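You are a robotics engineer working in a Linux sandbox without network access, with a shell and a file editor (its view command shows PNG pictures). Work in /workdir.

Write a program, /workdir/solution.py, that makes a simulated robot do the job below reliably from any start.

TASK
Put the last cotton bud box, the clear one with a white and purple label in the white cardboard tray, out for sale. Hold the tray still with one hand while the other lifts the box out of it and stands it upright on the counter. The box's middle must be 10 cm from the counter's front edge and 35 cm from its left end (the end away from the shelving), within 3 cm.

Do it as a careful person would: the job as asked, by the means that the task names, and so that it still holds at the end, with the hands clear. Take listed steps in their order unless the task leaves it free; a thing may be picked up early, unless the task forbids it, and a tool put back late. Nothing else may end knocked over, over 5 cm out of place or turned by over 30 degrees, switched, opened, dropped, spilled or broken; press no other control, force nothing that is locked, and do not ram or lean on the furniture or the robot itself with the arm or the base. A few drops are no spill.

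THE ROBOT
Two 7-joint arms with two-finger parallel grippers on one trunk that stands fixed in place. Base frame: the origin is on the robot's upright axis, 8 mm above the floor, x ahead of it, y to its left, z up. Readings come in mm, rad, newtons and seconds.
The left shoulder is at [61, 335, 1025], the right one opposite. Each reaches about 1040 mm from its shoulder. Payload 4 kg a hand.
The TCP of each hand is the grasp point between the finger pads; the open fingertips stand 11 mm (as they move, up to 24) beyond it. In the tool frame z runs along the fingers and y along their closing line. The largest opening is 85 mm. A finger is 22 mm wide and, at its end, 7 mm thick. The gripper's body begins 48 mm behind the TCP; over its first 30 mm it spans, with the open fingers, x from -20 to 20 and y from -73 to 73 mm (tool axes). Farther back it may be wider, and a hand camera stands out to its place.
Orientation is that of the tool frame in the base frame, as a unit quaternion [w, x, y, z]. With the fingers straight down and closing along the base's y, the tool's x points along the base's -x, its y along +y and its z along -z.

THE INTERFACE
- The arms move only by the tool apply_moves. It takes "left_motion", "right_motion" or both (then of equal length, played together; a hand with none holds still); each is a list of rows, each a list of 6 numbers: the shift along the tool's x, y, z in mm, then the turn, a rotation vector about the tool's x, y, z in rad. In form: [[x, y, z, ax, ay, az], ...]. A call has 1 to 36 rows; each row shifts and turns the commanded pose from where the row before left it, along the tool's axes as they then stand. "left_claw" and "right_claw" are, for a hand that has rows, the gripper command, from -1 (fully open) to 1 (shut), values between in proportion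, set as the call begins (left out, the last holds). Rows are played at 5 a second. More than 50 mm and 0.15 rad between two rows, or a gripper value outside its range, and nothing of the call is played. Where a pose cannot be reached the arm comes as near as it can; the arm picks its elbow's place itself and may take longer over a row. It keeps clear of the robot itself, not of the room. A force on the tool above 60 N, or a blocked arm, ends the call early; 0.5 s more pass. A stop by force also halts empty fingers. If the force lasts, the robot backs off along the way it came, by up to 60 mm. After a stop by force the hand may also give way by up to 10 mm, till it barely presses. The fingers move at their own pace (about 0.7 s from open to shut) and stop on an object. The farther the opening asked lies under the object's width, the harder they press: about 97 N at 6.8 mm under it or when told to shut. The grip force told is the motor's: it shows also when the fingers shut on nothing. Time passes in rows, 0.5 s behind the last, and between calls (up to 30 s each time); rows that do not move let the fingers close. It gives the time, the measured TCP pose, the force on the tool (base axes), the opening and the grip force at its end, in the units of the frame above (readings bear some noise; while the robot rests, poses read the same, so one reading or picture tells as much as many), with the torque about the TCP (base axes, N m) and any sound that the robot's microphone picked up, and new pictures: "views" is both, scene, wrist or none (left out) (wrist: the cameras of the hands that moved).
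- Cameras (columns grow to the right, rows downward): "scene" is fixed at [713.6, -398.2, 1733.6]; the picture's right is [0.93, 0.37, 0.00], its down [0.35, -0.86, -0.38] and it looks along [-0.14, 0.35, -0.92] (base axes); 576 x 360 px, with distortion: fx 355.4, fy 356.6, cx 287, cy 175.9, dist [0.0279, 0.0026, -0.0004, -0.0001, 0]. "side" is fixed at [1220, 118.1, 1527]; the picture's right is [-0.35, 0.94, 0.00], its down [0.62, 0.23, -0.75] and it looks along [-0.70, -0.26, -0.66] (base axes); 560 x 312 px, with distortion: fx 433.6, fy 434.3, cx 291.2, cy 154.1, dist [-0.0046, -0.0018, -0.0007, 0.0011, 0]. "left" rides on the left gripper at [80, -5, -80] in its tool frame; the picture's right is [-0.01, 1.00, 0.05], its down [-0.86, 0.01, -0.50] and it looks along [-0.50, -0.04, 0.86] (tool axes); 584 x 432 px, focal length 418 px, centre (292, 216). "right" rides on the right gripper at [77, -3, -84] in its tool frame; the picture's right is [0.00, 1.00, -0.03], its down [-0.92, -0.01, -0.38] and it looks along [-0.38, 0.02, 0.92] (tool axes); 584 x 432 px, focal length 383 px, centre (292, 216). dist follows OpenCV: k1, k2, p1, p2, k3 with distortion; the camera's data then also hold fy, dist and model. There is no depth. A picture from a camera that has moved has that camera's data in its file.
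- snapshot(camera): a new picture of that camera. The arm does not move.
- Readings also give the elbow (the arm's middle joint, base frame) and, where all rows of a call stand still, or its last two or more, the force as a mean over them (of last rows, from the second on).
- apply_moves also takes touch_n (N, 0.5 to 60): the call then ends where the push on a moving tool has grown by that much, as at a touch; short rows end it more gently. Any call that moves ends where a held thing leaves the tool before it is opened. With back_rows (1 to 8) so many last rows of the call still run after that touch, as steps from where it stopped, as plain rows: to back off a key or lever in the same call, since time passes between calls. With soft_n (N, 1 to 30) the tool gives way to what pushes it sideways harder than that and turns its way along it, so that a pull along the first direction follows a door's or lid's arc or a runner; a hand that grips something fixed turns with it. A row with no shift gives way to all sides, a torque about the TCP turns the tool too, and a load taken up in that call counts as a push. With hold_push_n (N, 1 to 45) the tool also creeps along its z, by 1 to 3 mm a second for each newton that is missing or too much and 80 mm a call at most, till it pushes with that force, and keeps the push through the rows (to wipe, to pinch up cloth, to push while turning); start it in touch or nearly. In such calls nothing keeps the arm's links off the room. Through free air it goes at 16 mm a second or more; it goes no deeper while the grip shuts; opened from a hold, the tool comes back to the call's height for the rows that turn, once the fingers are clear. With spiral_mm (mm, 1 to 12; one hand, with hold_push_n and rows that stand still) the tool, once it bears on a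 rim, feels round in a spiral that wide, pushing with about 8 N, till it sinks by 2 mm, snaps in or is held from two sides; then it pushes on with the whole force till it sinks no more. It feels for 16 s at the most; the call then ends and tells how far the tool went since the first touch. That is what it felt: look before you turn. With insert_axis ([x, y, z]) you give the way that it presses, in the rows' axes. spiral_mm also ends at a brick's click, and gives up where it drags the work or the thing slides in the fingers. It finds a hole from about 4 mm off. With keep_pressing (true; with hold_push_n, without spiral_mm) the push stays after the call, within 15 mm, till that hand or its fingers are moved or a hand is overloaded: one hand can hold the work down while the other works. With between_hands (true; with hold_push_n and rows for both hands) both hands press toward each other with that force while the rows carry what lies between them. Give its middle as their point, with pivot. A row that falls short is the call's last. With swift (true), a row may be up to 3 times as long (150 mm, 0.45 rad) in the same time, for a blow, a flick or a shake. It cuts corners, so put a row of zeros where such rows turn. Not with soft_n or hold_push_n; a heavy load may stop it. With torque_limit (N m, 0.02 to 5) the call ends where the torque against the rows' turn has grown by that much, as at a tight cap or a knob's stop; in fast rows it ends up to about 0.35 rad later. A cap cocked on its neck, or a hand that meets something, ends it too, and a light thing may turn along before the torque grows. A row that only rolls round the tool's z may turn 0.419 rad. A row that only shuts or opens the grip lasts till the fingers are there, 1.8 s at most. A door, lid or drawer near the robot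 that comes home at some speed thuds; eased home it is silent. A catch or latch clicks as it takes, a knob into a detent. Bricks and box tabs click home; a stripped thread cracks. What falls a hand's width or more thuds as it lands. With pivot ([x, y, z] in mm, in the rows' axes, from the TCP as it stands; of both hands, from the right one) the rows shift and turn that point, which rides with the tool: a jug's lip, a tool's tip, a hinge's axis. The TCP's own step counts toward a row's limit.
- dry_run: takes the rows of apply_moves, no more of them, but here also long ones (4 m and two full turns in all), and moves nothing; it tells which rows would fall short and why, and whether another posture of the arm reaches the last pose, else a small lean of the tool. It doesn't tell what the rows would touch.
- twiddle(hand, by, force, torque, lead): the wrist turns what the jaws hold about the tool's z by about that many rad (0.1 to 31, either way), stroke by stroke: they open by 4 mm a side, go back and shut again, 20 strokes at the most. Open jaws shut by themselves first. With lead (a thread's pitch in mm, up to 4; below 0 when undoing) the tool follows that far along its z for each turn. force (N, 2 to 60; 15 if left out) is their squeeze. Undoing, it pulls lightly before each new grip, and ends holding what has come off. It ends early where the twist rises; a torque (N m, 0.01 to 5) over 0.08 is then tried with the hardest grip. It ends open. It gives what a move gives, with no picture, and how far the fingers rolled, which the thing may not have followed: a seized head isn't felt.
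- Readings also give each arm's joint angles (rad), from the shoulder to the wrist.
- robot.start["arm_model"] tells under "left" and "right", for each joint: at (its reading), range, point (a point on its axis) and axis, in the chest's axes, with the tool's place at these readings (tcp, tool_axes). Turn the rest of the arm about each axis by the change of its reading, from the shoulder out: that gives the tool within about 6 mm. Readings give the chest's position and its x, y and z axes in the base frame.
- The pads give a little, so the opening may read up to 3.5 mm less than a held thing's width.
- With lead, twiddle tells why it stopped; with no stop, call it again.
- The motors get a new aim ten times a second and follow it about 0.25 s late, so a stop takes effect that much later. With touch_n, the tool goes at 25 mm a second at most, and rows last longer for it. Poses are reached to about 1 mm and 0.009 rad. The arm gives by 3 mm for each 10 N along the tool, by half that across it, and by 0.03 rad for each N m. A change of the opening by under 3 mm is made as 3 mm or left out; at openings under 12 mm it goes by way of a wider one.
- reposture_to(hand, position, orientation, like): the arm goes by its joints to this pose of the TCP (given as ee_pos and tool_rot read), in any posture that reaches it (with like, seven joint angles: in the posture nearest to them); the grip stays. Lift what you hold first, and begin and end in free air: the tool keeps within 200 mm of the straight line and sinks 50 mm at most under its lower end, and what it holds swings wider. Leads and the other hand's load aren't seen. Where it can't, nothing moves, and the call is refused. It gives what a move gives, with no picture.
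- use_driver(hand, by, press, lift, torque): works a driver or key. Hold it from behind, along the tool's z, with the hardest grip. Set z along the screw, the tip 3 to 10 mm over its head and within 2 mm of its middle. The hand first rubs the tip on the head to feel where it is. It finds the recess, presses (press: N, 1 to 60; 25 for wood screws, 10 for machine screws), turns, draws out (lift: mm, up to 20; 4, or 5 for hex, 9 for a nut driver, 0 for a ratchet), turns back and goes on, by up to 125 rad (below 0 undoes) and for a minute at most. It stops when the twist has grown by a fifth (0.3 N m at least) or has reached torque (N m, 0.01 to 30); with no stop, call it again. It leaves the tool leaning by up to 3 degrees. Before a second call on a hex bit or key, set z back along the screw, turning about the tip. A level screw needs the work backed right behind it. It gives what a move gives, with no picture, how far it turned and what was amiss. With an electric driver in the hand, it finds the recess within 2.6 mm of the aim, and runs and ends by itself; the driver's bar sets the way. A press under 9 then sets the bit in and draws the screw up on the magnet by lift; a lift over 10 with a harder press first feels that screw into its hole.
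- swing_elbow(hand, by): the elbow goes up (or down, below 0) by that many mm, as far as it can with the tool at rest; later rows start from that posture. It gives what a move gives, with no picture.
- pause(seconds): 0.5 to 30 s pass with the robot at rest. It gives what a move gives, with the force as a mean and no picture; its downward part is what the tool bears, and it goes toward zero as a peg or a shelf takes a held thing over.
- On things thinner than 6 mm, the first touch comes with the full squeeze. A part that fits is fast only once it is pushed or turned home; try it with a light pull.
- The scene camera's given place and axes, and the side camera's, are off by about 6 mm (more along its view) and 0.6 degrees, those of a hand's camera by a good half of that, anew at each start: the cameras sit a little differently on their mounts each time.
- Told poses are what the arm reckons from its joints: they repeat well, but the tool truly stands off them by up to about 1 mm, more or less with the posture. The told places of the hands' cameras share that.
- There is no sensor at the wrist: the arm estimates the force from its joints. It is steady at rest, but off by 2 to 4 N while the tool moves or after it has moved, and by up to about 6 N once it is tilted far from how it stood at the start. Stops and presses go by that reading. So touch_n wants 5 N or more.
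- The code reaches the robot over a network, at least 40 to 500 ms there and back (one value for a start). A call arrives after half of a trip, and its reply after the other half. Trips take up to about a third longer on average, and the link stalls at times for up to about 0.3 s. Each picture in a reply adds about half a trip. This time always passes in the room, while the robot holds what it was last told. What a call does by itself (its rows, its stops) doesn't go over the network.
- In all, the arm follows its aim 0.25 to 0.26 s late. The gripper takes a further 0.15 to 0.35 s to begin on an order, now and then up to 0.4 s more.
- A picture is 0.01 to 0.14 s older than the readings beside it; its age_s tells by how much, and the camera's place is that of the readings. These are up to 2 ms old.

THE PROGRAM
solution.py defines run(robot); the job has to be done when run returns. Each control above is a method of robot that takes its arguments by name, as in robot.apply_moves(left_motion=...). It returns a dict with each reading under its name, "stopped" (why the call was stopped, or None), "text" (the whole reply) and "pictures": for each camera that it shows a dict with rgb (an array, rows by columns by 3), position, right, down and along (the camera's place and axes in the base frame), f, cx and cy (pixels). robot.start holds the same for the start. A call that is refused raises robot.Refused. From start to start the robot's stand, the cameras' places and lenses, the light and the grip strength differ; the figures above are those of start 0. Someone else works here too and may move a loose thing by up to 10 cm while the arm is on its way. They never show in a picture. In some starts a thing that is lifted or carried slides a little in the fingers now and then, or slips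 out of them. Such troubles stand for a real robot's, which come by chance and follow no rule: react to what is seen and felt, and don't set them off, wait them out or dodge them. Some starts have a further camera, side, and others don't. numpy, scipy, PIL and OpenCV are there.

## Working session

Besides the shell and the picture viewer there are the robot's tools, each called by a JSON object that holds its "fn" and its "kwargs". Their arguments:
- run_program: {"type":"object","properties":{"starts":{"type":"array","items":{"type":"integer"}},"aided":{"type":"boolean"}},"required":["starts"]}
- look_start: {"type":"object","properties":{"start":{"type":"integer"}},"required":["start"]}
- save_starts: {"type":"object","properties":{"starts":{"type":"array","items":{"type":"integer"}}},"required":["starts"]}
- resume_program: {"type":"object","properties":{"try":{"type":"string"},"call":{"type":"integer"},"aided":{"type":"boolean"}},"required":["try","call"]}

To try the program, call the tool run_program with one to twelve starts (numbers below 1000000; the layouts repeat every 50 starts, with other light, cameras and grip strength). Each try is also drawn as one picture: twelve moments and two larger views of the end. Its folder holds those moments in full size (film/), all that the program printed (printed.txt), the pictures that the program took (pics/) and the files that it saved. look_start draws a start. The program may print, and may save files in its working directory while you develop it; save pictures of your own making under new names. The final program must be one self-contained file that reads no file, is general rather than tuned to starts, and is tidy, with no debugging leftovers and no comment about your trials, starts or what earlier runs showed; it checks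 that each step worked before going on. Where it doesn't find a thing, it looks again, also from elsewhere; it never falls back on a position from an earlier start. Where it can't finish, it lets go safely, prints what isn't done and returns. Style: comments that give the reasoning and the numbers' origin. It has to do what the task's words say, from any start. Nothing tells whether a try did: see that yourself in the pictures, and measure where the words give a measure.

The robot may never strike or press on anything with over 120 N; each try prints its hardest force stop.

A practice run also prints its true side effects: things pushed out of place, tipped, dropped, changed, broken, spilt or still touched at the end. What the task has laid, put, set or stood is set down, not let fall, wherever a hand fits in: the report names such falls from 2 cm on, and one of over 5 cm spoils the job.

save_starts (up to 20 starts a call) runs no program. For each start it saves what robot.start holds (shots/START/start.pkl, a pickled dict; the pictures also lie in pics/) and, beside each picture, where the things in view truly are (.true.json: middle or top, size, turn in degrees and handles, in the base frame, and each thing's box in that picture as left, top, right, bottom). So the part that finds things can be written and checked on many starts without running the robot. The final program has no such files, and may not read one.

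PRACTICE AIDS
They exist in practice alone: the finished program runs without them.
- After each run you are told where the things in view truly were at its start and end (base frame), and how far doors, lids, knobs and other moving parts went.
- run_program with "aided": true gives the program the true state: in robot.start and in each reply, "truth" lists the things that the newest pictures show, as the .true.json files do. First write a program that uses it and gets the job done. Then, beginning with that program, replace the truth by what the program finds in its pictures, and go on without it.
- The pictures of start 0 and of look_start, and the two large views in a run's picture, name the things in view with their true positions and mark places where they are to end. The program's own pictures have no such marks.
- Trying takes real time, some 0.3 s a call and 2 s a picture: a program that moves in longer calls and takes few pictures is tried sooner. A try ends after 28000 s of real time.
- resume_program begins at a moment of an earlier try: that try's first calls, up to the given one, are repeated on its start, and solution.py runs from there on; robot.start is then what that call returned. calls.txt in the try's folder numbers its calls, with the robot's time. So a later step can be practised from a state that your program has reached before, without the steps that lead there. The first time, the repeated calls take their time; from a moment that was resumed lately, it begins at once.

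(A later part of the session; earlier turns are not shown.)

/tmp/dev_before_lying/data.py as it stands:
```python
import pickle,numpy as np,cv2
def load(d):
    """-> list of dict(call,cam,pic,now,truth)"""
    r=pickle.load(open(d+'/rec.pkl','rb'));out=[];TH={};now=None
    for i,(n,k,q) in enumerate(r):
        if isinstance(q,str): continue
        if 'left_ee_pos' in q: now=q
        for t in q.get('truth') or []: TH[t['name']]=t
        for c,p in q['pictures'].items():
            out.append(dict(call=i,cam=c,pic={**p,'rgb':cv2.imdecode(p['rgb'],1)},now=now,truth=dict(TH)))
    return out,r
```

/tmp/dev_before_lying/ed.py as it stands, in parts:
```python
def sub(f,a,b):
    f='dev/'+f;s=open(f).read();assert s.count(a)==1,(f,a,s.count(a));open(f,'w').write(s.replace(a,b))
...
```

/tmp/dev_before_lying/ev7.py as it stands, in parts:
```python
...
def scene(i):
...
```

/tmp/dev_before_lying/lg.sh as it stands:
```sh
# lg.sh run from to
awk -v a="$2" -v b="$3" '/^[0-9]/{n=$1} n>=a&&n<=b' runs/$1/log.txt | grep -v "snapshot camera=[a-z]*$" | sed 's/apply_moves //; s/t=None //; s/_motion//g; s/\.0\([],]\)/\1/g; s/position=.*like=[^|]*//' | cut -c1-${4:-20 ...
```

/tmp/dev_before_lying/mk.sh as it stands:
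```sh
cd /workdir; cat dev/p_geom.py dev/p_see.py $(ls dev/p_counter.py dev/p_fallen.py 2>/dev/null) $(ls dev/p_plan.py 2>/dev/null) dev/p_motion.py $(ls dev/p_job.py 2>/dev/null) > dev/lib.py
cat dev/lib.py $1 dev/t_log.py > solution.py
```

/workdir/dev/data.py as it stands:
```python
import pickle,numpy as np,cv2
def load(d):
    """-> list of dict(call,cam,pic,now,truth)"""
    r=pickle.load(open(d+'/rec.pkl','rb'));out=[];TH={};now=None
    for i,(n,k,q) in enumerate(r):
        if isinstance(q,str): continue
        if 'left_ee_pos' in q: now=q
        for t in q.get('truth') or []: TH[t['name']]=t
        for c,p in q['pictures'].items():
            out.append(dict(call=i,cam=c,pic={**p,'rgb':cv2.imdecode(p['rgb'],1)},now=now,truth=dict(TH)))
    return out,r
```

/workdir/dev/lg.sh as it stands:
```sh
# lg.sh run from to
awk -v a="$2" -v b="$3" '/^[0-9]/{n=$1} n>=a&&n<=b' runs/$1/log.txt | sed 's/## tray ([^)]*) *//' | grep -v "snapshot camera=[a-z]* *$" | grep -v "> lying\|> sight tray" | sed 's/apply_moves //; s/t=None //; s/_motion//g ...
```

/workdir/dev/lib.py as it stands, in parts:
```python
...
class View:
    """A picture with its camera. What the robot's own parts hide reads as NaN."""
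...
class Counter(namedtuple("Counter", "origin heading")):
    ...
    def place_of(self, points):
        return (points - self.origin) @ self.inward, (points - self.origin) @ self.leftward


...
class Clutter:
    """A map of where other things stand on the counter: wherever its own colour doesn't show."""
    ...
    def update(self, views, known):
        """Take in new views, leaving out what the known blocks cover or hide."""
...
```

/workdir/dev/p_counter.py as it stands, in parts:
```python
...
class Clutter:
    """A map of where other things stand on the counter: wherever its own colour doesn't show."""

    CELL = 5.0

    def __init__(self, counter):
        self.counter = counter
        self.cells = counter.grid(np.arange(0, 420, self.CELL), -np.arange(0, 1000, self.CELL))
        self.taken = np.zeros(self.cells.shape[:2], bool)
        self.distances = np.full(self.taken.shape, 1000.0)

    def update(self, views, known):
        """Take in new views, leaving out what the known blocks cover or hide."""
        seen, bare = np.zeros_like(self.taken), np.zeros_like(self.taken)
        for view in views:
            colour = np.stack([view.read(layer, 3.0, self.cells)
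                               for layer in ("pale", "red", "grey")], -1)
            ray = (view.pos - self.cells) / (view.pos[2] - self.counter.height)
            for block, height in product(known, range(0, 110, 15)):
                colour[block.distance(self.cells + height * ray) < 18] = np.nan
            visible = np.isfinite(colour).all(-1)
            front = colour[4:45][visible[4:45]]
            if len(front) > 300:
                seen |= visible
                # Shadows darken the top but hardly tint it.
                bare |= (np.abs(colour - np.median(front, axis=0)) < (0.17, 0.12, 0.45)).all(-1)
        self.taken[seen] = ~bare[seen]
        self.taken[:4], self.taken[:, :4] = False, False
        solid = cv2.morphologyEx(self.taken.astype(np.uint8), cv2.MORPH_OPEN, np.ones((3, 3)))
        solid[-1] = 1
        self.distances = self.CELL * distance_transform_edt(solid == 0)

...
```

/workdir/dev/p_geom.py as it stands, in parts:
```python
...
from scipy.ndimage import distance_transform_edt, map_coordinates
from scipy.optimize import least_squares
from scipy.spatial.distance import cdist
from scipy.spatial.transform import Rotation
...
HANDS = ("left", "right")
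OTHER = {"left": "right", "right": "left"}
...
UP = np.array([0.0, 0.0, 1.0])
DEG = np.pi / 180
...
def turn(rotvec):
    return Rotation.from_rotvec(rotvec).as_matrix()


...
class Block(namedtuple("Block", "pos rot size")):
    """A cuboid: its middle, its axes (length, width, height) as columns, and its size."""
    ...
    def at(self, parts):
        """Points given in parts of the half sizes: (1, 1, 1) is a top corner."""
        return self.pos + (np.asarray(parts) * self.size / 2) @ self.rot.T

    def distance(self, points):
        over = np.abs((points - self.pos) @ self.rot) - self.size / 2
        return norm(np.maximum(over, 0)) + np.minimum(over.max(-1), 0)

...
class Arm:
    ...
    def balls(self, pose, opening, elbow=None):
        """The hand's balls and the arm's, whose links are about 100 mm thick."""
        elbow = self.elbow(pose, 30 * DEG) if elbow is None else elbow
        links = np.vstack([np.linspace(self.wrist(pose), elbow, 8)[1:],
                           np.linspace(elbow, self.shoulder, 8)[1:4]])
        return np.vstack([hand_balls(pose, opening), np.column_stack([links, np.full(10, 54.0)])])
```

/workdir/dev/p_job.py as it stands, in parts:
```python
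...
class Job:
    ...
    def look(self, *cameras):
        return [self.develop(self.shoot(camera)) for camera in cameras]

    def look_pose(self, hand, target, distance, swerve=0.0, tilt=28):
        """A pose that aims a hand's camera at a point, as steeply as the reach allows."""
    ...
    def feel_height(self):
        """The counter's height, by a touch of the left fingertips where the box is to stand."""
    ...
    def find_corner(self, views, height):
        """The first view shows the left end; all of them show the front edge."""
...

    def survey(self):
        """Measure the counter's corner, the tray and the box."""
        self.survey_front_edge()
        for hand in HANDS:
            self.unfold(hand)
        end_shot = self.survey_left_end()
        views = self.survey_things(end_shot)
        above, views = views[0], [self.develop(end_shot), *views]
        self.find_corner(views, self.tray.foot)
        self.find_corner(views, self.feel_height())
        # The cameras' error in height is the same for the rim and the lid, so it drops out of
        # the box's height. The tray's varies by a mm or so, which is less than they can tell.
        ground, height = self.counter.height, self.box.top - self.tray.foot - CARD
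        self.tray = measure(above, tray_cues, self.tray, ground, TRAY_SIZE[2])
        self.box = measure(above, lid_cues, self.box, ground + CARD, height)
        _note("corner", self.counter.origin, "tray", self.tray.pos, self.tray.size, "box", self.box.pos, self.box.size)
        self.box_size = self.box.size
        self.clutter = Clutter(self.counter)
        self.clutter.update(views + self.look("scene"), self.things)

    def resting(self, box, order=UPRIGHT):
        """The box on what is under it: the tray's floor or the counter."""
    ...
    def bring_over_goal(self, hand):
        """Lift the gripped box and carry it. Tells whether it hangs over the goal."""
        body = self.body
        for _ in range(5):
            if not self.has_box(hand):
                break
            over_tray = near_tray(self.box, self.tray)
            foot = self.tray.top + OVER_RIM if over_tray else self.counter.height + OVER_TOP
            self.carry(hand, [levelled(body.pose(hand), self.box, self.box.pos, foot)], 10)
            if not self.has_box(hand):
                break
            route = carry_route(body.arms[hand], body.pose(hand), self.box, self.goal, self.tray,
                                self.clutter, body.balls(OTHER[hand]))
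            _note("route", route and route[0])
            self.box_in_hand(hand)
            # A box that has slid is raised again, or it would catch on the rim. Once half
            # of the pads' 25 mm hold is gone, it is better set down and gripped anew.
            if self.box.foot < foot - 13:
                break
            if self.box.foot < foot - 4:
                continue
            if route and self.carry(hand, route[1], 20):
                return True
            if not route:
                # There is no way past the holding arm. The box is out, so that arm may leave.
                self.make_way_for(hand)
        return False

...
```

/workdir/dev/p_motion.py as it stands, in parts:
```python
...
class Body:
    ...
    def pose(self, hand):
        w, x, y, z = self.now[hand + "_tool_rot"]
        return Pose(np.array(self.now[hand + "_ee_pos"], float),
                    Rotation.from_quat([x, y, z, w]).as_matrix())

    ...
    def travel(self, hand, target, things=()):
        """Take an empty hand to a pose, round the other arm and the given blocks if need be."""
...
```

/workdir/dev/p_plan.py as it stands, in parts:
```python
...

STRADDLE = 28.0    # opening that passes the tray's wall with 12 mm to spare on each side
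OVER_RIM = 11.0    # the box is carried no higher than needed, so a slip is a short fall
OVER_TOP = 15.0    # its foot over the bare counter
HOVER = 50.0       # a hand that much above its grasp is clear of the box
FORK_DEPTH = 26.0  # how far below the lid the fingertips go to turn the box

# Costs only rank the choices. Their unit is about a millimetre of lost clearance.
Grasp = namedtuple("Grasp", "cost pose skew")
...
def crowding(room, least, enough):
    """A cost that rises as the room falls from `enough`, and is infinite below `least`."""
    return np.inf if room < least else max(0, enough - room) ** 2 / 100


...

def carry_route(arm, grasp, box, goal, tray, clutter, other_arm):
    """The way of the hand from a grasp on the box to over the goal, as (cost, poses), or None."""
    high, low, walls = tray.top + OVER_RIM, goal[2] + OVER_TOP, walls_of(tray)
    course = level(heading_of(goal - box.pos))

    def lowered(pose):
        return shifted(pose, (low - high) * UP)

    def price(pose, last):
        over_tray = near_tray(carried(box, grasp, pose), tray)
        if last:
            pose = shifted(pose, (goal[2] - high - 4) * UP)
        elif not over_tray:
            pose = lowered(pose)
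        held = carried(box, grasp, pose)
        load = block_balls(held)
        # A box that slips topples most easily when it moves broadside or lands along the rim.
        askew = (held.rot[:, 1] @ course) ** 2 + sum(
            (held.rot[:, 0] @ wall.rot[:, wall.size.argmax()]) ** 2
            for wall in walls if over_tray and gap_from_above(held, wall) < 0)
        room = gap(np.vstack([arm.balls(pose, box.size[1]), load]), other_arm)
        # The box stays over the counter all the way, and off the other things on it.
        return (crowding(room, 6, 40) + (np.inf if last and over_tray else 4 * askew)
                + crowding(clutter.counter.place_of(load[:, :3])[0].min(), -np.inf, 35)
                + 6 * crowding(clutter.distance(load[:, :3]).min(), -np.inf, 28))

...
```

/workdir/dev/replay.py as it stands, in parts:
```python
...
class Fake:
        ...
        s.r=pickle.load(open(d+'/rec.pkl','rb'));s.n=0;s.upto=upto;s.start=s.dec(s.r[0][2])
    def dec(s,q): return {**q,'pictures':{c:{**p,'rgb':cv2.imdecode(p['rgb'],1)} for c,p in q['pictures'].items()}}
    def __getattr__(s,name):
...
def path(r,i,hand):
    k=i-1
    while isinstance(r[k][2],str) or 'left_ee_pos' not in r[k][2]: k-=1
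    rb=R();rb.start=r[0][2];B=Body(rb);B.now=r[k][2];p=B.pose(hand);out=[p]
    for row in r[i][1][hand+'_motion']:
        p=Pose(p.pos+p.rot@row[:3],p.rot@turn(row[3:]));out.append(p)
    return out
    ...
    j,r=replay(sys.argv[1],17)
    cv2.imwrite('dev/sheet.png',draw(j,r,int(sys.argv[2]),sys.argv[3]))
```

```bash
cd /workdir && ls runs | tail -12 && ls runs/019_start98 && sh dev/lg.sh 019_start98 0 60 200; cat dev/ev4.py | head -60; cat dev/ev7.py; cat dev/ev26.py
```

```text
017_start96
017_start99
019_start70
019_start78
019_start88
019_start89
019_start91
019_start92
019_start94
019_start95
019_start97
019_start98
calls.txt
film
film.png
log.txt
pics
printed.txt
rec.pkl
solution.py
0 start  ##  box ([682, -188, 842], -111, 0)
1 reposture_to hand=left | l [540, 329, 1059] w85 g0.1
2 reposture_to hand=right | r [539, -329, 1060] w85 g0.1
3 left=4 | l [609, 410, 1044] w85 g0.1
   > end 491 493 493 61.0
   > spot [ 693 -195   823] [62 26 16 47 25  5.8]
7 right=4 | r [598, -220, 1031] w85 g0.0
   > first tray [ 683 -184  810] 69.1
9 right=6 | r [587, -297, 943] w85 g0.1
10 left=14 | l [607, -60, 943] w85 g0.1
   > offset [-0.3  3.6  0.5] 34.6
   > offset [ 3.3  2.8 -5.7] 38.6
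   > things [ 683 -187  821] [ 683  -187  846]
   > end 492 494 494 60.8
13 left=7 | l [684, 135, 918] w85 g0.0
14 left=4 | l [684, 134, 840] w85 g0.0
15 left=18 touch_n=6.5 | l [684, 134, 815] w85 g0.0 !! stopped in row 17 (left hand): TOUCH 
16 left=4 | l [684, 134, 949] w85 g0.1
   > felt 800 803.6
   > end 492 494 494 60.5
   > corner [616  492 800 ] tray [ 684 -187  817] [189 127  35 ] box [ 684 -187  842] [107  44  76]
   > plan right 63 0.0 0.0
18 swing_elbow hand=left by=-199 | l [685, 133, 948] w85 g0.0
19 left=2 left_claw=0.34 | l [685, 133, 948] w28 g0.1
20 left=7 | l [688, -89, 904] w28 g0.1
21 right=5 | r [685, -186, 924] w85 g0.1
   > sight box [ 683 -186  846] 76 69 0.0 2 39.3
24 left=13 touch_n=8.0 | l [688, -91, 840] w28 g0.0
   > sight box [ 682 -186  845] 76 67 0.0 2 41.0
27 left=2 left_claw=0.96 | l [689, -90, 840] w2.8 g16 ##  box ([683, -188, 842], -111, 0)
   > sight box [ 683  -185  840] 76 68 0.0 1 51.5
   > grasp right 7.5 0.0 37.0
29 right=11 touch_n=8.0 | r [683, -185, 871] w85 g0.1 ##  box ([682, -188, 842], -111, 0)
30 right=2 right_claw=0.05 | r [683, -185, 871] w43 g5.3
31 right=2 right_claw=0.15 | r [683, -185, 871] w43 g19.9
33 right=5 | r [683, -185, 916] w32 g0.0 !! stopped in row 5 (right hand): the held thing left the tool; the commanded pose is now the measured one ##  box ([684, -180, 842], -110, 0)
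34 right=2 right_claw=-1.0 | r [682, -185, 916] w85 g0.1
35 right=1 | r [682, -187, 930] w85 g0.0
   > sight box [ 683 -177  841] 76 69 0.0 1 51.4
   > grasp right 7.5 0.0 37.0
37 right=12 touch_n=8.0 | r [683, -176, 873] w85 g0.0
38 right=2 right_claw=0.05 | r [683, -176, 873] w43 g4.7 ##  box ([683, -180, 842], -110, 0)
39 right=2 right_claw=0.15 | r [683, -177, 873] w43 g19 
40 snapshot camera=right ##  box ([682, -180, 842], -110, 0)
41 right=5 | r [683, -177, 915] w42 g19 ##  box ([683, -179, 881], -110, 5)
   > route 35.5
   > in hand [ 684 -176  880] 4.8 105.2
43 right=2 | r [683, -174, 919] w42 g20 ##  box ([682, -179, 885], -110, 0)
   > route 31.0
   > in hand [ 683 -176  884] 0.4 105.0
45 right=26 | r [684, 136, 890] w42 g19 ##  box ([685, 138, 855], -101, 17)
46 snapshot camera=right ##  box ([684, 138, 855], -101, 17)
   > in hand [685 139 853] 16 96.0
47 right=5 | r [685, 140, 883] w42 g19 ##  box ([683, 132, 850], -101, 2)
48 right=9 touch_n=6.5 | r [684, 140, 873] w42 g20 !! stopped in row 9 (right hand): TOUCH ##  box ([682, 132, 840], -100, 1)
49 right=2 right_claw=-1.0 | r [684, 140, 873] w84 g0.0 ##  box ([683, 132, 838], -101, 0)
50 right=4 | r [680, 139, 909] w84 g0.0 !! right hand out of reach, approached as far as the arm can: row 3 (row 3: joint 4 at its end (1 is at the shoulder); short by 8.0 mm and 0.0 rad)
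   > sight box [682 134 837] 76 79 0.0 1 49.1
52 left=2 left_claw=0.34 | l [689, -90, 840] w28 g0.0
53 left=9 | l [604, -58, 870] w28 g0.1
54 right=3 | r [666, 128, 969] w84 g0.0
55 left=5 | l [580, -40, 970] w28 g0.1
56 left=14 | l [540, 330, 1040] w28 g0.1
57 right=14 | r [538, -329, 1041] w84 g0.1
58 left=2 left_claw=-1.0 | l [540, 329, 1039] w85 g0.1
59 left=6 | l [594, 164, 1012] w85 g0.2
   > sight box [684 131 838] 76 79 0.0 1 58.6
import sys,glob,time;sys.path.insert(0,'dev')
from data import load
import lib;from lib import *
np.set_printoptions(precision=1,suppress=True,linewidth=200)
class R: pass
def tblock(t):
    return Block(np.array(t['centre']),turn(t['yaw']*DEG*UP),np.array(t['size']))
def views(d):
    o,r=load(d);rb=R();rb.start=r[0][2];B=Body(rb)
    import re
    offs=re.findall(r'offset \[(.*?)\]',open(d+'/log.txt').read());offs=dict(zip(HANDS,[np.array(x.split(),float) for x in offs[-2:]]))
    for s in o:
        B.now=s['now'];h=s['cam']
        s['view']=View(s['pic'],np.vstack([B.balls(k) for k in HANDS]),B.pose(h).rot@offs[h] if h in offs else 0.)
        s['held']=h in HANDS and 38<B.opening(h)<48
    return o
if __name__=='__main__':
  for d in sys.argv[1:]:
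    for s in views(d):
        if s['held']:
            t=tblock(s['truth']['cotton bud box'])
            for up in (0,19):
                t0=time.time();b,sc=follow_held([s['view']],t._replace(pos=t.pos+up*UP))
                print(d,s['call'],up,b.pos-t.pos,round(b.lean/DEG,1),s['truth']['cotton bud box']['tilt'],round(sc,2),round(time.time()-t0,2))
import sys,glob,time,json,pickle,os;sys.path.insert(0,'dev')
os.environ['OMP_NUM_THREADS']='1'
import lib;from lib import *
from multiprocessing import Pool
np.set_printoptions(precision=0,suppress=True,linewidth=200)
def scene(i):
    th={}
    for f in glob.glob(f'shots/{i}/pics/*.true.json'):
        for t in json.load(open(f))['things']: th[t['name']]=t
    if i==21: th['stocking counter']=dict(top=[1020,-247,800],size=[1357,733],yaw=-93)
    d=pickle.load(open(f'shots/{i}/start.pkl','rb'));c=th['stocking counter']
    a=c['yaw']*DEG;u=level(a);v=level(a+np.pi/2)
    C=Counter(np.array(c['top'])-u*(c['size'][0]/2+11)-v*(c['size'][1]/2+2),a+np.pi/2)
    t=th['display tray'];b=th['cotton bud box']
    tray=standing(*t['centre'][:2],C.height,(t['yaw']+90)*DEG,[t['size'][1],t['size'][0],t['size'][2]])
    box=standing(*b['centre'][:2],C.height+4,b['yaw']*DEG,b['size'])
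    cl=Clutter(C);cl.distances=np.maximum(0,235-np.arange(0,420,5.))[:,None]+0*cl.distances
    return {h:Arm(h,d) for h in HANDS},tray,box,C.at(100,-350),cl
def one(i):
    S=scene(i);t0=time.time();p=Planner(S[0],S[1],S[3],S[4],[]).plan(S[2],True)
    ang=lambda q:(round(heading_of(q.rot[:,2])/DEG),round(np.arccos(-q.rot[2,2])/DEG))
    return f"{i} {S[1].pos} {wrap(S[2].heading-np.pi/2,np.pi)/DEG:.0f} "+(f"{p.hand} {p.cost:.0f} swivel {p.swivel/DEG:.0f} skew {p.grasp.skew/DEG:.0f} g{ang(p.grasp.pose)} h{p.hold and ang(p.hold)} {time.time()-t0:.0f}s" if p.hand else 'None')
if __name__=='__main__':
    with Pool(4) as P:
        for l in P.map(one,[int(a) for a in sys.argv[1:]] or range(36),1): print(l)
import sys;sys.path.insert(0,'dev')
from ev4 import *
def f0(V,g): return find(V,tray_cues,g,130)
def f1(V,g):
    c=[g]+[find([v],tray_cues,g,130)[0] for v in V]
    F=[]
    for b in c:
        b,r=settle(V,tray_cues(2.5),b,(3,3,0),(0,0,0.03));b,f=settle(V,tray_cues(1.2),b,(1,1,0),(0,0,0.012),rounds=6);F.append((b,(r+f)/2))
    return surest(F)
def tc(spread):
    if spread>4:
        feet=[]
        for s in (-1,1):
            feet+=[cue_line("pale", spread, (-1, s, -1), (1, s, -1), (0, s, 0), 8, (0, s, 0)),cue_line("pale", spread, (s,-1,-1), (s,1,-1), (s,0,0), 6, (s,0,0)),
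                   cue_line("pale", spread, (-1, s, 1), (1, s, 1), (0, s, 0), 8, (0, -s, 0.2)),cue_line("pale", spread, (s,-1,1), (s,1,1), (s,0,0), 6, (-s,0,0.2))]
        return [joined(feet)]
    return tray_cues(spread)
def f2(V,g): return find(V,tc,g,130)
rng=np.random.default_rng(0);S={}
for d in sorted(glob.glob('runs/01[3-9]*'))[int(sys.argv[1])::2]:
    o=[s for s in views(d) if s['call']>0]
    for a,b in zip(o,o[1:]):
        if a['cam']=='left' and b['cam']=='right' and b['call']==a['call']+1:
            tt=tblock(b['truth']['display tray']);t=standing(*tt.pos[:2],tt.foot,tt.heading+np.pi/2,tt.size[[1,0,2]])
            g=t._replace(pos=t.pos+rng.choice([3,80])*level(rng.uniform(0,7)))
            for f in (f0,f1,f2):
                x,sc=f([a['view'],b['view']],g);e=norm(x.pos-t.pos);S.setdefault(f.__name__,[]).append((e,sc))
                if e>6 or sc<.33: print(d,a['call'],f.__name__,round(e),round(sc,2),round(norm(g.pos-t.pos)),flush=True)
for k,v in S.items(): v=np.array(v);print(k,len(v),(v[:,0]>6).sum(),np.median(v[:,0]),100*np.percentile(v[v[:,0]<6,1],[0,5,50]))
```

View /workdir/start0/pics/000_scene.png

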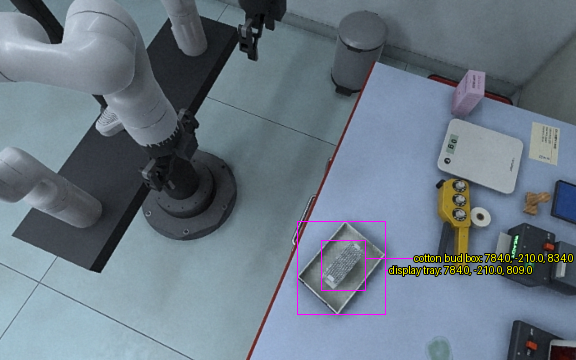

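```bash
cd /workdir && cat > dev/ev27.py <<'EOF'
import sys;sys.path.insert(0,'dev')
from ev7 import *
ims=[]
for i in range(36):
    A,tray,box,goal,cl=scene(i);d=pickle.load(open(f'shots/{i}/start.pkl','rb'))
    cl=Clutter(cl.counter);cl.taken[:]=True
    for b in (tray,box): cl.taken[b.distance(cl.cells)<45]=False
    cl.update([View(p) for c,p in d['pictures'].items() if c not in HANDS],[tray,box])
    im=cv2.resize(np.dstack([255-100*cl.taken]*2+[255-200*(cl.distances==0)]).astype(np.uint8),None,fx=1.5,fy=1.5,interpolation=0)
    def poly(P,c):
        dd,l=cl.counter.place_of(P);cv2.polylines(im,[np.stack([-l*.3,dd*.3],-1).astype(np.int32)],True,c,1)
    Q=[(1,1,0),(1,-1,0),(-1,-1,0),(-1,1,0)];th={}
    for f in glob.glob(f'shots/{i}/pics/*.true.json'):
        for t in json.load(open(f))['things']: th[t['name']]=t
    near=[]
    for n,t in th.items():
        if t.get('size') and len(t['size'])==3 and 'centre' in t and 0<t['centre'][2]-cl.counter.height<150:
            b=Block(np.array(t['centre']),turn(t.get('yaw',0)*DEG*UP),np.array(t['size']));poly(b.at(Q),(0,150,0))
            dd,l=cl.counter.place_of(b.at(Q))
            if n not in('display tray','cotton bud box') and -900<l.mean()<-200: near.append((round(dd.min()),n))
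    poly(box._replace(pos=goal).at(Q),(0,0,255));cv2.putText(im,str(i),(8,22),0,.5,(0,0,0));ims.append(im)
    print(i,sorted(near)[:2],end='; ')
cv2.imwrite('dev/sheet.png',np.vstack([np.hstack(ims[k:k+4]) for k in range(0,36,4)]))
EOF
python3 dev/ev27.py
```

```text
0 []; 1 []; 2 []; 3 []; 4 []; 5 []; 6 []; 7 []; 8 []; 9 []; 10 []; 11 []; 12 []; 13 []; 14 []; 15 []; 16 []; 17 []; 18 []; 19 []; 20 []; 21 []; 22 []; 23 []; 24 []; 25 []; 26 []; 27 []; 28 []; 29 []; 30 []; 31 []; 32 []; 33 []; 34 []; 35 []; 
```

View /workdir/dev/sheet.png

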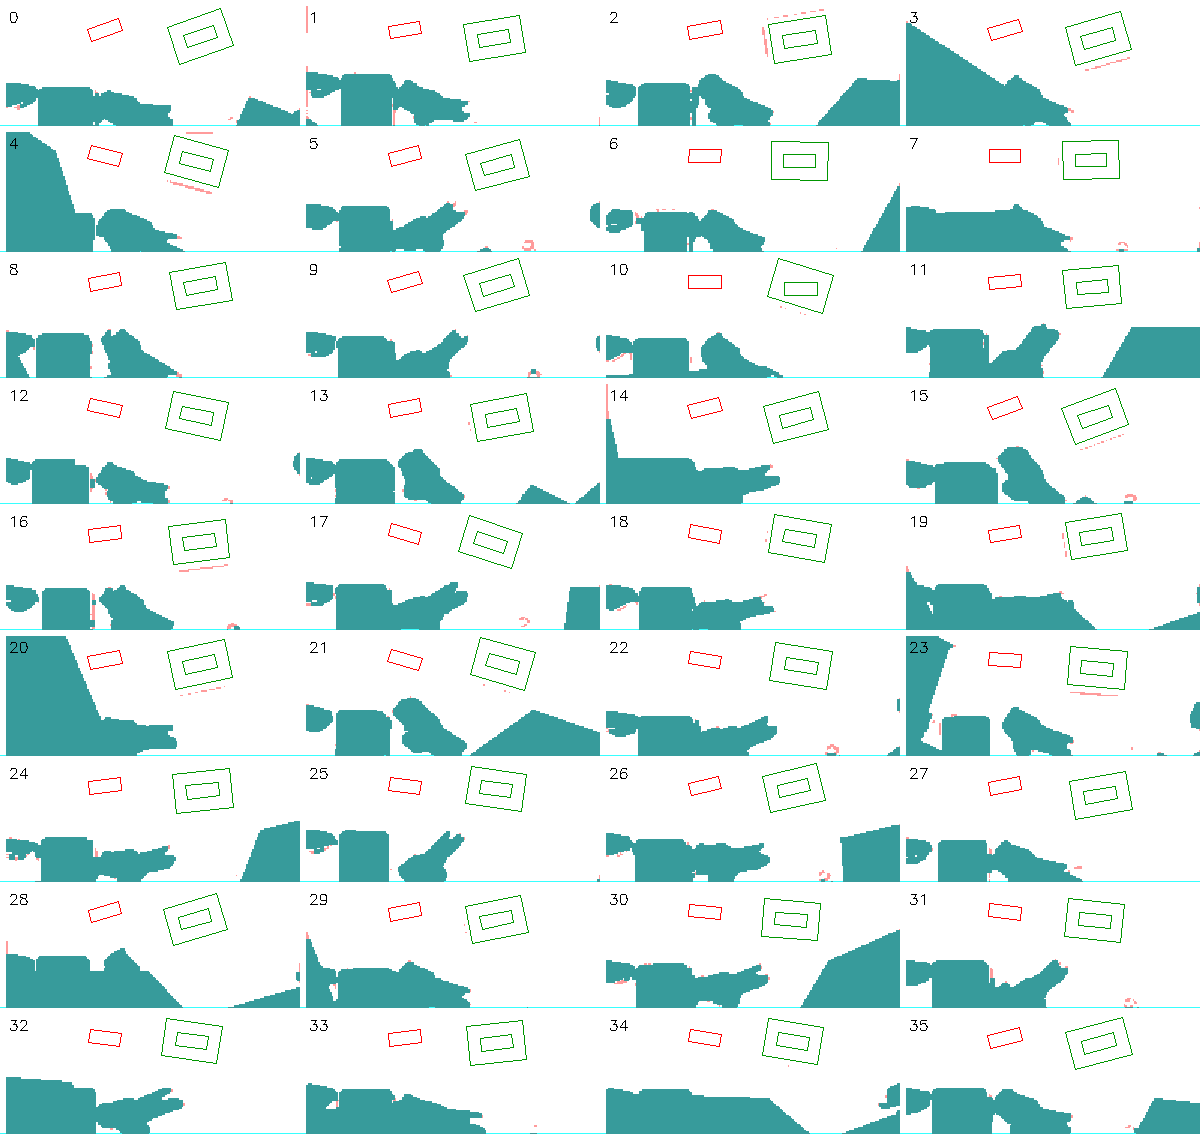

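```bash
cd /workdir && cat > /tmp/e.py <<'EOF'
import sys;sys.path.insert(0,'dev')
from ed import *
sub('p_geom.py','from scipy.optimize import least_squares\n','')
sub('p_counter.py','''    """A map of where other things stand on the counter: wherever its own colour doesn't show."""''',
'''    """A map of where other things may stand: wherever the counter's own colour was not seen."""''')
sub('p_counter.py','''        self.taken = np.zeros(self.cells.shape[:2], bool)
        self.distances = np.full(self.taken.shape, 1000.0)
''','''        self.taken = np.ones(self.cells.shape[:2], bool)
        self.distances = np.zeros(self.taken.shape)
''')
sub('p_counter.py','''        self.taken[seen] = ~bare[seen]
        self.taken[:4], self.taken[:, :4] = False, False
''','''        # The known blocks and the strip they hide are no clutter, and nor is the trim.
        for block in known:
            self.taken[block.distance(self.cells) < 30] = False
        self.taken[seen] = ~bare[seen]
        self.taken[:4], self.taken[:, :4] = False, False
''')
sub('p_plan.py','''def carry_route(arm, grasp, box, goal, tray, clutter, other_arm):
    """The way of the hand from a grasp on the box to over the goal, as (cost, poses), or None."""
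''','''def carry_route(arm, grasp, box, goal, tray, clutter, other_arm, margin=OFF_CLUTTER):
    """The way of the hand from a grasp on the box to over the goal, as (cost, poses), or None."""
''')
sub('p_plan.py','6 * crowding(clutter.distance(load[:, :3]).min(), -np.inf, 28))','4 * crowding(clutter.distance(load[:, :3]).min(), margin, 40))')
sub('p_plan.py','''STRADDLE = 28.0    # opening that passes the tray's wall with 12 mm to spare on each side
OVER_RIM = 11.0    # the box is carried no higher than needed, so a slip is a short fall
OVER_TOP = 15.0    # its foot over the bare counter
HOVER = 50.0       # a hand that much above its grasp is clear of the box
FORK_DEPTH = 26.0  # how far below the lid the fingertips go to turn the box
''','''STRADDLE = 28.0     # opening that passes the tray's wall with 12 mm to spare on each side
OVER_RIM = 11.0     # the box is carried no higher than needed, so a slip is a short fall
OVER_TOP = 15.0     # its foot over the bare counter
OFF_CLUTTER = 22.0  # its distance from other things: twice the fixed cameras' error
HOVER = 50.0        # a hand that much above its grasp is clear of the box
FORK_DEPTH = 26.0   # how far below the lid the fingertips go to turn the box
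''')
sub('p_job.py','''            route = carry_route(body.arms[hand], body.pose(hand), self.box, self.goal, self.tray,
                                self.clutter, body.balls(OTHER[hand]))
''','''            # Without the holding arm the way is direct, and a stain on it must not bar it.
            route = carry_route(body.arms[hand], body.pose(hand), self.box, self.goal, self.tray,
                                self.clutter, body.balls(OTHER[hand]),
                                OFF_CLUTTER if self.holder else 0)
''')
sub('p_job.py','''    def survey(self):
        """Measure the counter's corner, the tray and the box."""
''','''    def survey_clutter(self, views):
        """Map the other things on the counter. The hands' close views overrule the far ones."""
        pictures = self.robot.start["pictures"]
        self.clutter = Clutter(self.counter)
        self.clutter.update([View(pictures[name]) for name in self.fixed_cameras], self.things)
        self.clutter.update(views, self.things)

    def survey(self):
        """Measure the counter's corner, the tray and the box."""
''')
sub('p_job.py','''        self.find_corner(views, self.feel_height())
''','''        behind_goal = self.goal + 80 * (self.counter.inward - self.counter.leftward)
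        self.body.travel("left", self.look_pose("left", behind_goal, 400), self.things)
        views += self.look("left")
        self.find_corner(views, self.feel_height())
''')
sub('p_job.py','''        self.clutter = Clutter(self.counter)
        self.clutter.update(views + self.look("scene"), self.things)

    def resting''','''        self.survey_clutter(views)

    def resting''')
sub('p_job.py','self.clutter.update(views + self.look("scene"), self.things)','self.clutter.update(views, self.things)')
EOF
python3 /tmp/e.py && sh dev/mk.sh && time python3 dev/ev7.py; grep -n "sight tray" runs/019_start78/log.txt
```

```text
0 [ 784. -210.  810.] -20 right 97 swivel 40 skew 0 g(-10, 13) h(-20, 35) 17s
1 [ 696. -166.  809.] -11 left 40 swivel 0 skew 7 g(-94, 45) h(79, 45) 4s
2 [ 733. -238.  837.] -14 right 82 swivel 30 skew 0 g(-7, 8) h(-14, 45) 24s
3 [ 688. -163.  824.] -21 left 72 swivel 0 skew 18 g(-93, 45) h(69, 45) 21s
4 [ 743. -274.  800.] 8 left 63 swivel 0 skew 12 g(-70, 52) h(98, 45) 2s
5 [ 778. -218.  800.] -21 right 100 swivel 40 skew 0 g(-11, 13) h(-21, 35) 19s
6 [ 775. -174.  808.] 0 left 79 swivel 0 skew 18 g(-72, 52) h(90, 45) 10s
7 [ 717. -134.  792.] 3 left 20 swivel 0 skew 0 g(-87, 45) h(93, 45) 4s
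8 [733. -71. 820.] -7 left 30 swivel 0 skew 3 g(-94, 52) h(83, 35) 5s
9 [ 693. -141.  822.] -19 left 54 swivel 0 skew 12 g(-97, 45) h(71, 45) 7s
10 [ 766. -142.  839.] 1 left 66 swivel 0 skew 12 g(-77, 52) h(18, 35) 5s
11 [752. -86. 804.] -4 left 43 swivel 0 skew 7 g(-87, 45) h(86, 45) 3s
12 [797. -91. 810.] 19 left 23 swivel 0 skew 0 g(-71, 45) h(19, 35) 2s
13 [712. -64. 800.] -7 left 17 swivel 0 skew 0 g(-97, 45) h(83, 45) 5s
14 [ 744. -241.  814.] -20 right 94 swivel 40 skew 0 g(-13, 8) h(-20, 35) 25s
15 [ 751. -150.  816.] -24 right 84 swivel 30 skew 0 g(0, 8) h(-24, 35) 21s
16 [ 781. -135.  822.] -10 right 86 swivel 30 skew 0 g(1, 13) h(-10, 35) 10s
17 [ 797. -124.  801.] 20 left 27 swivel 0 skew 0 g(-70, 45) h(20, 35) 1s
18 [739. -45. 822.] 15 left 20 swivel 0 skew 0 g(-75, 45) h(105, 45) 8s
19 [ 755. -105.  792.] -9 left 60 swivel 0 skew 12 g(-87, 52) h(81, 45) 3s
20 [ 752. -197.  840.] -16 right 81 swivel 30 skew 0 g(-4, 8) h(-16, 45) 22s
21 [ 765. -220.  818.] 13 left 52 swivel 0 skew 7 g(-70, 52) h(13, 35) 1s
22 [ 738. -120.  814.] 12 left 19 swivel 0 skew 0 g(-78, 45) h(102, 45) 7s
23 [729. -36. 822.] 11 left 19 swivel 0 skew 0 g(-79, 45) h(101, 45) 6s
24 [ 731. -180.  830.] -6 left 56 swivel 0 skew 12 g(-84, 52) h(84, 45) 4s
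25 [ 736. -115.  809.] 14 left 22 swivel 0 skew 0 g(-76, 45) h(104, 45) 7s
26 [ 774. -135.  794.] -10 right 86 swivel 20 skew 0 g(6, 13) h(-10, 35) 9s
27 [755. -83. 816.] -4 left 41 swivel 0 skew 7 g(-87, 52) h(86, 35) 5s
28 [ 703. -209.  802.] -19 left 80 swivel 0 skew 18 g(-91, 52) h(71, 45) 18s
29 [ 704. -151.  814.] -11 left 45 swivel 0 skew 7 g(-94, 52) h(79, 35) 5s
30 [755. -36. 808.] 12 left 23 swivel 0 skew 0 g(-78, 45) h(102, 45) 5s
31 [ 789. -156.  810.] 6 left 62 swivel 0 skew 12 g(-72, 52) h(96, 45) 3s
32 [ 739. -126.  794.] 12 left 22 swivel 0 skew 0 g(-78, 45) h(102, 45) 7s
33 [ 688. -170.  820.] -12 left 39 swivel 0 skew 7 g(-95, 45) h(78, 45) 4s
34 [720. -75. 802.] 13 left 23 swivel 0 skew 0 g(-77, 45) h(103, 45) 5s
35 [ 677. -182.  843.] -20 left 55 swivel 0 skew 12 g(-98, 52) h(70, 45) 5s
39:   > sight tray [ 702.6 -209.4  801.9] 70.7 47.3
44:   > sight tray [ 708.7 -190.4  801.9] 71.1 42.4
57:   > sight tray [ 521.6 -143.   801.9] 86.9 25.8
68:   > sight tray [ 500.5 -125.   801.9] 87.0 15.7
78:   > sight tray [ 700.2 -210.1  801.9] 70.2 20.6
91:   > sight tray [ 703.8 -204.7  801.9] 71.3 49.4
96:   > sight tray [ 702.5 -209.   801.9] 70.9 45.5
real	1m20.883s
user	2m35.773s
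sys	0m0.168s
```

```bash
cd /workdir && sed -n 28,100p runs/019_start78/log.txt | cut -c1-170; cat dev/show.py
```

```text
20 t=43.6 apply_moves left_motion=4 | l [692.5, 85.8, 933.3] F[-0.5, -0.1, -1.1] w85.3 g0.1
   > felt 784.4 788.3
   > end 393.0 477.0 443.0 77.6
   > corner [609.7 442.4 784.4] tray [ 706.3 -208.8  801.9] [186.5 125.7  35. ] box [ 705.9 -208.3  825.8] [105.6  43.8  74.8]
21 t=None snapshot camera=scene
   > plan left 80.4 18.0 0.0
22 t=58.9 apply_moves right_motion=2 right_claw=0.34 | r [598.7, -316.8, 926.7] F[0.3, -0.3, -2.2] w28.1 g0.2
23 t=60.3 apply_moves right_motion=4 | r [629.7, -244.6, 888.8] F[-1.2, -2.2, 1.0] w28.1 g0.0
24 t=63.2 apply_moves left_motion=10 | l [707.0, -208.3, 914.0] F[-0.5, 1.3, -1.1] w85.3 g0.1
25 t=None snapshot camera=left
26 t=None snapshot camera=right
   > sight tray [ 702.6 -209.4  801.9] 70.7 47.3
   > sight box [ 702.3 -206.7  827.6] 74.8 70.8 0.0 2 37.4
27 t=67.5 apply_moves right_motion=14 touch_n=8.0 | r [626.0, -247.0, 825.2] F[-0.1, -0.3, 0.9] w28.1 g0.1
28 t=None snapshot camera=left
29 t=None snapshot camera=right
   > sight tray [ 708.7 -190.4  801.9] 71.1 42.4
   > sight box [ 702.6 -207.8  827.3] 74.8 71.1 0.0 2 39.0
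30 t=69.6 apply_moves right_motion=2 right_claw=0.34 | r [626.1, -247.1, 825.6] F[0.0, -0.3, 0.8] w28.1 g0.1
31 t=72.0 apply_moves right_motion=9 | r [596.8, -332.6, 854.7] F[1.2, -0.6, -1.5] w28.1 g0.0
32 t=73.1 apply_moves left_motion=2 | l [698.7, -200.5, 954.4] F[-1.9, 1.7, -0.7] w85.3 g0.1
33 t=74.8 apply_moves right_motion=5 | r [566.8, -332.0, 955.2] F[0.4, -2.5, -0.9] w28.1 g0.0
34 t=79.5 apply_moves left_motion=16 | l [539.0, 328.9, 1023.7] F[-2.0, -1.6, -0.9] w85.3 g0.1
35 t=82.1 apply_moves right_motion=10 | r [540.0, -330.4, 1024.5] F[2.4, -1.0, -2.8] w28.1 g0.0
36 t=83.8 apply_moves right_motion=2 right_claw=-1.0 | r [539.8, -330.2, 1024.5] F[3.0, -1.1, -2.6] w84.7 g0.1
37 t=85.8 apply_moves right_motion=7 | r [605.6, -299.9, 934.5] F[0.1, -1.7, -2.3] w84.7 g0.0
38 t=89.7 apply_moves left_motion=13 | l [644.8, -87.7, 950.7] F[-1.7, -1.2, -1.5] w85.3 g0.0
39 t=None snapshot camera=left
40 t=None snapshot camera=right
   > sight tray [ 521.6 -143.   801.9] 86.9 25.8
   > sight box [ 702.7 -207.1  829.2] 74.8 70.1 0.0 2 36.8
41 t=None snapshot camera=scene
   > plan right 62.6 0.0 0.0
42 t=104.6 swing_elbow hand=left by=-162.68 | l [644.8, -87.3, 949.7] F[-1.1, -0.7, -0.8] w85.3 g0.0
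43 t=106.4 apply_moves left_motion=2 left_claw=0.34 | l [644.6, -87.4, 949.8] F[-1.0, -0.7, -0.7] w28.4 g0.0
44 t=108.8 apply_moves left_motion=8 | l [496.9, -49.5, 890.0] F[-0.7, -2.3, -0.1] w28.4 g0.0
45 t=110.1 swing_elbow hand=left by=-67.03 | l [497.3, -49.8, 889.2] F[-1.5, -2.3, 0.3] w28.4 g0.1
46 t=112.4 apply_moves right_motion=5 | r [702.7, -207.5, 902.5] F[1.0, -1.2, -0.8] w84.7 g0.1
47 t=None snapshot camera=left
48 t=None snapshot camera=right
   > sight tray [ 500.5 -125.   801.9] 87.0 15.7
49 t=114.9 apply_moves right_motion=3 | r [686.6, -209.3, 953.9] F[0.7, -1.2, -1.6] w84.7 g0.1
50 t=116.1 apply_moves left_motion=3 | l [482.6, -37.4, 954.5] F[-1.2, -0.6, -0.6] w28.4 g0.0
51 t=119.6 apply_moves left_motion=11 | l [539.5, 329.0, 1025.4] F[-1.8, -2.7, -0.4] w28.4 g0.0
52 t=122.1 apply_moves right_motion=10 | r [539.9, -330.3, 1024.0] F[2.5, -1.5, -1.7] w84.7 g0.0
53 t=123.9 apply_moves left_motion=2 left_claw=-1.0 | l [539.4, 329.1, 1025.4] F[-0.7, -2.2, 0.8] w85.3 g0.0
54 t=126.1 apply_moves right_motion=8 | r [438.6, -268.0, 934.9] F[2.5, -1.3, -1.5] w84.7 g0.0
55 t=129.8 apply_moves left_motion=11 | l [470.7, -32.8, 949.9] F[-0.8, -1.4, -1.6] w85.3 g0.1
56 t=None snapshot camera=left
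57 t=None snapshot camera=right
   > sight tray [ 700.2 -210.1  801.9] 70.2 20.6
58 t=132.1 apply_moves right_motion=5 | r [598.4, -313.7, 961.6] F[1.0, -1.7, -1.1] w84.7 g0.1
59 t=133.9 apply_moves left_motion=6 | l [642.0, -105.7, 979.5] F[-1.3, -0.8, -0.4] w85.3 g0.1
60 t=None snapshot camera=left
61 t=None snapshot camera=right
   > sight box [ 702.9 -207.2  829.9] 74.8 70.6 0.0 2 42.3
62 t=None snapshot camera=scene
   > plan left 150.8 18.0 0.0
63 t=166.6 apply_moves right_motion=2 right_claw=0.34 | r [597.7, -313.2, 961.1] F[0.4, -1.0, -2.1] w28.1 g0.0
64 t=169.0 apply_moves right_motion=5 | r [735.6, -292.8, 892.1] F[1.1, -0.2, 0.3] w28.1 g0.0
65 t=171.1 apply_moves left_motion=5 | l [701.8, -207.8, 917.9] F[-0.2, 1.2, -1.3] w85.3 g0.0
66 t=None snapshot camera=left
67 t=None snapshot camera=right
   > sight tray [ 703.8 -204.7  801.9] 71.3 49.4
   > sight box [ 702.6 -209.   825.7] 74.8 71.1 0.0 2 41.9
68 t=176.3 apply_moves right_motion=14 touch_n=8.0 | r [738.8, -286.6, 825.9] F[1.9, -1.1, 0.7] w28.1 g0.1
69 t=None snapshot camera=left
70 t=None snapshot camera=right
   > sight tray [ 702.5 -209.   801.9] 70.9 45.5
   > sight box [ 702.5 -207.5  828. ] 74.8 71.3 0.0 2 42.1
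71 t=179.0 apply_moves right_motion=2 right_claw=0.96 | r [739.2, -286.8, 824.5] F[0.3, -1.4, 0.0] w2.9 g15.4 ## tray ([703.0, -208.0, 802.0], -20.0, 0) ##  box ([703.0, 
72 t=None snapshot camera=left
   > sight box [ 702.1 -208.3  824.9] 74.8 70.5 0.0 1 55.0
import sys;sys.path.insert(0,'dev')
from data import load
import cv2,numpy as np
ims=[]
for a in sys.argv[1:]:
    d,cs=a.split(':');o,_=load('runs/'+d)
    for c in cs.split(','):
        for s in o:
            if s['call']==int(c):
                im=s['pic']['rgb'][...,::-1];k=np.zeros((432,584,3),np.uint8);h,w=min(432,im.shape[0]),min(584,im.shape[1]);k[:h,:w]=im[:h,:w];cv2.putText(k,f"{d} {c} {s['cam']}",(5,20),0,.6,(0,255,255),2);ims.append(k)
k=3 if len(ims)>4 or len(ims)==3 else 2
ims+=[ims[0]*0]*(-len(ims)%k)
cv2.imwrite('dev/sheet.png',np.vstack([np.hstack(ims[j:j+k]) for j in range(0,len(ims),k)]))
```

```bash
cd /workdir && python3 dev/show.py 019_start78:28,29,39,40; sed -n 1,27p runs/019_start78/log.txt | cut -c1-170
```

```text
0 t=0.0 start  ## tray ([703.0, -209.0, 802.0], -19.0, 0) ##  box ([703.0, -209.0, 826.0], -109.0, 0)
1 t=8.5 reposture_to hand=left position=[540.0, 330.0, 1005.0] orientation=[0.0, 0.9702957262759965, 0.0, 0.24192189559966773] like=[-0.2, 0.6, -0.5, 1.5, 0.0, 0.7, 0.2] 
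2 t=16.5 reposture_to hand=right position=[540.0, -330.0, 1005.0] orientation=[0.0, 0.9702957262759965, 0.0, 0.24192189559966773] like=[-0.2, 0.6, -0.5, 1.5, 0.0, 0.7, 0.
3 t=17.9 apply_moves left_motion=4 | l [636.7, 421.8, 995.4] F[-1.2, -2.5, 0.2] w85.3 g0.0
4 t=None snapshot camera=left
5 t=20.1 apply_moves left_motion=4 | l [644.4, 555.8, 996.8] F[-1.2, -1.3, -0.8] w85.3 g0.1
6 t=None snapshot camera=left
7 t=23.2 apply_moves left_motion=8 | l [630.2, 289.3, 996.0] F[-2.1, -1.4, -0.7] w85.3 g0.0
8 t=None snapshot camera=left
   > end 392.3 468.3 458.3 75.2
9 t=None snapshot camera=scene
10 t=None snapshot camera=side
   > spot [ 707.8 -221.   777.5] [60.  21.7 14.3 53.9  7.1  6. ]
11 t=26.1 apply_moves right_motion=4 | r [608.9, -238.8, 978.9] F[1.9, -0.7, -1.0] w85.3 g0.0
12 t=None snapshot camera=right
   > first tray [ 703.8 -209.7  794.1] 70.2
13 t=28.9 apply_moves right_motion=6 | r [599.0, -314.5, 926.8] F[0.7, -0.6, -0.8] w85.3 g0.0
14 t=31.9 apply_moves left_motion=12 | l [642.4, -107.7, 945.0] F[-0.7, 0.9, 0.3] w85.3 g0.1
15 t=None snapshot camera=left
16 t=None snapshot camera=right
   > offset [-2.5  4.8 -0.7] 33.7
   > offset [ 4.8 -0.7 -0.6] 34.9
   > things [ 702.9 -208.5  805.8] [ 702.7 -208.   829.1]
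   > end 392.9 474.9 440.9 77.6
17 t=36.1 apply_moves left_motion=6 | l [693.3, 84.3, 902.1] F[-1.8, -0.9, -0.2] w85.3 g0.0
18 t=38.2 apply_moves left_motion=4 | l [692.5, 87.3, 827.0] F[-1.0, -0.7, -1.5] w85.3 g0.1
19 t=42.2 apply_moves left_motion=19 touch_n=6.5 | l [692.5, 85.9, 799.7] F[-1.0, -0.8, 0.6] w85.3 g0.1 !! stopped in row 17 (left hand): the force on the tool changed by
```

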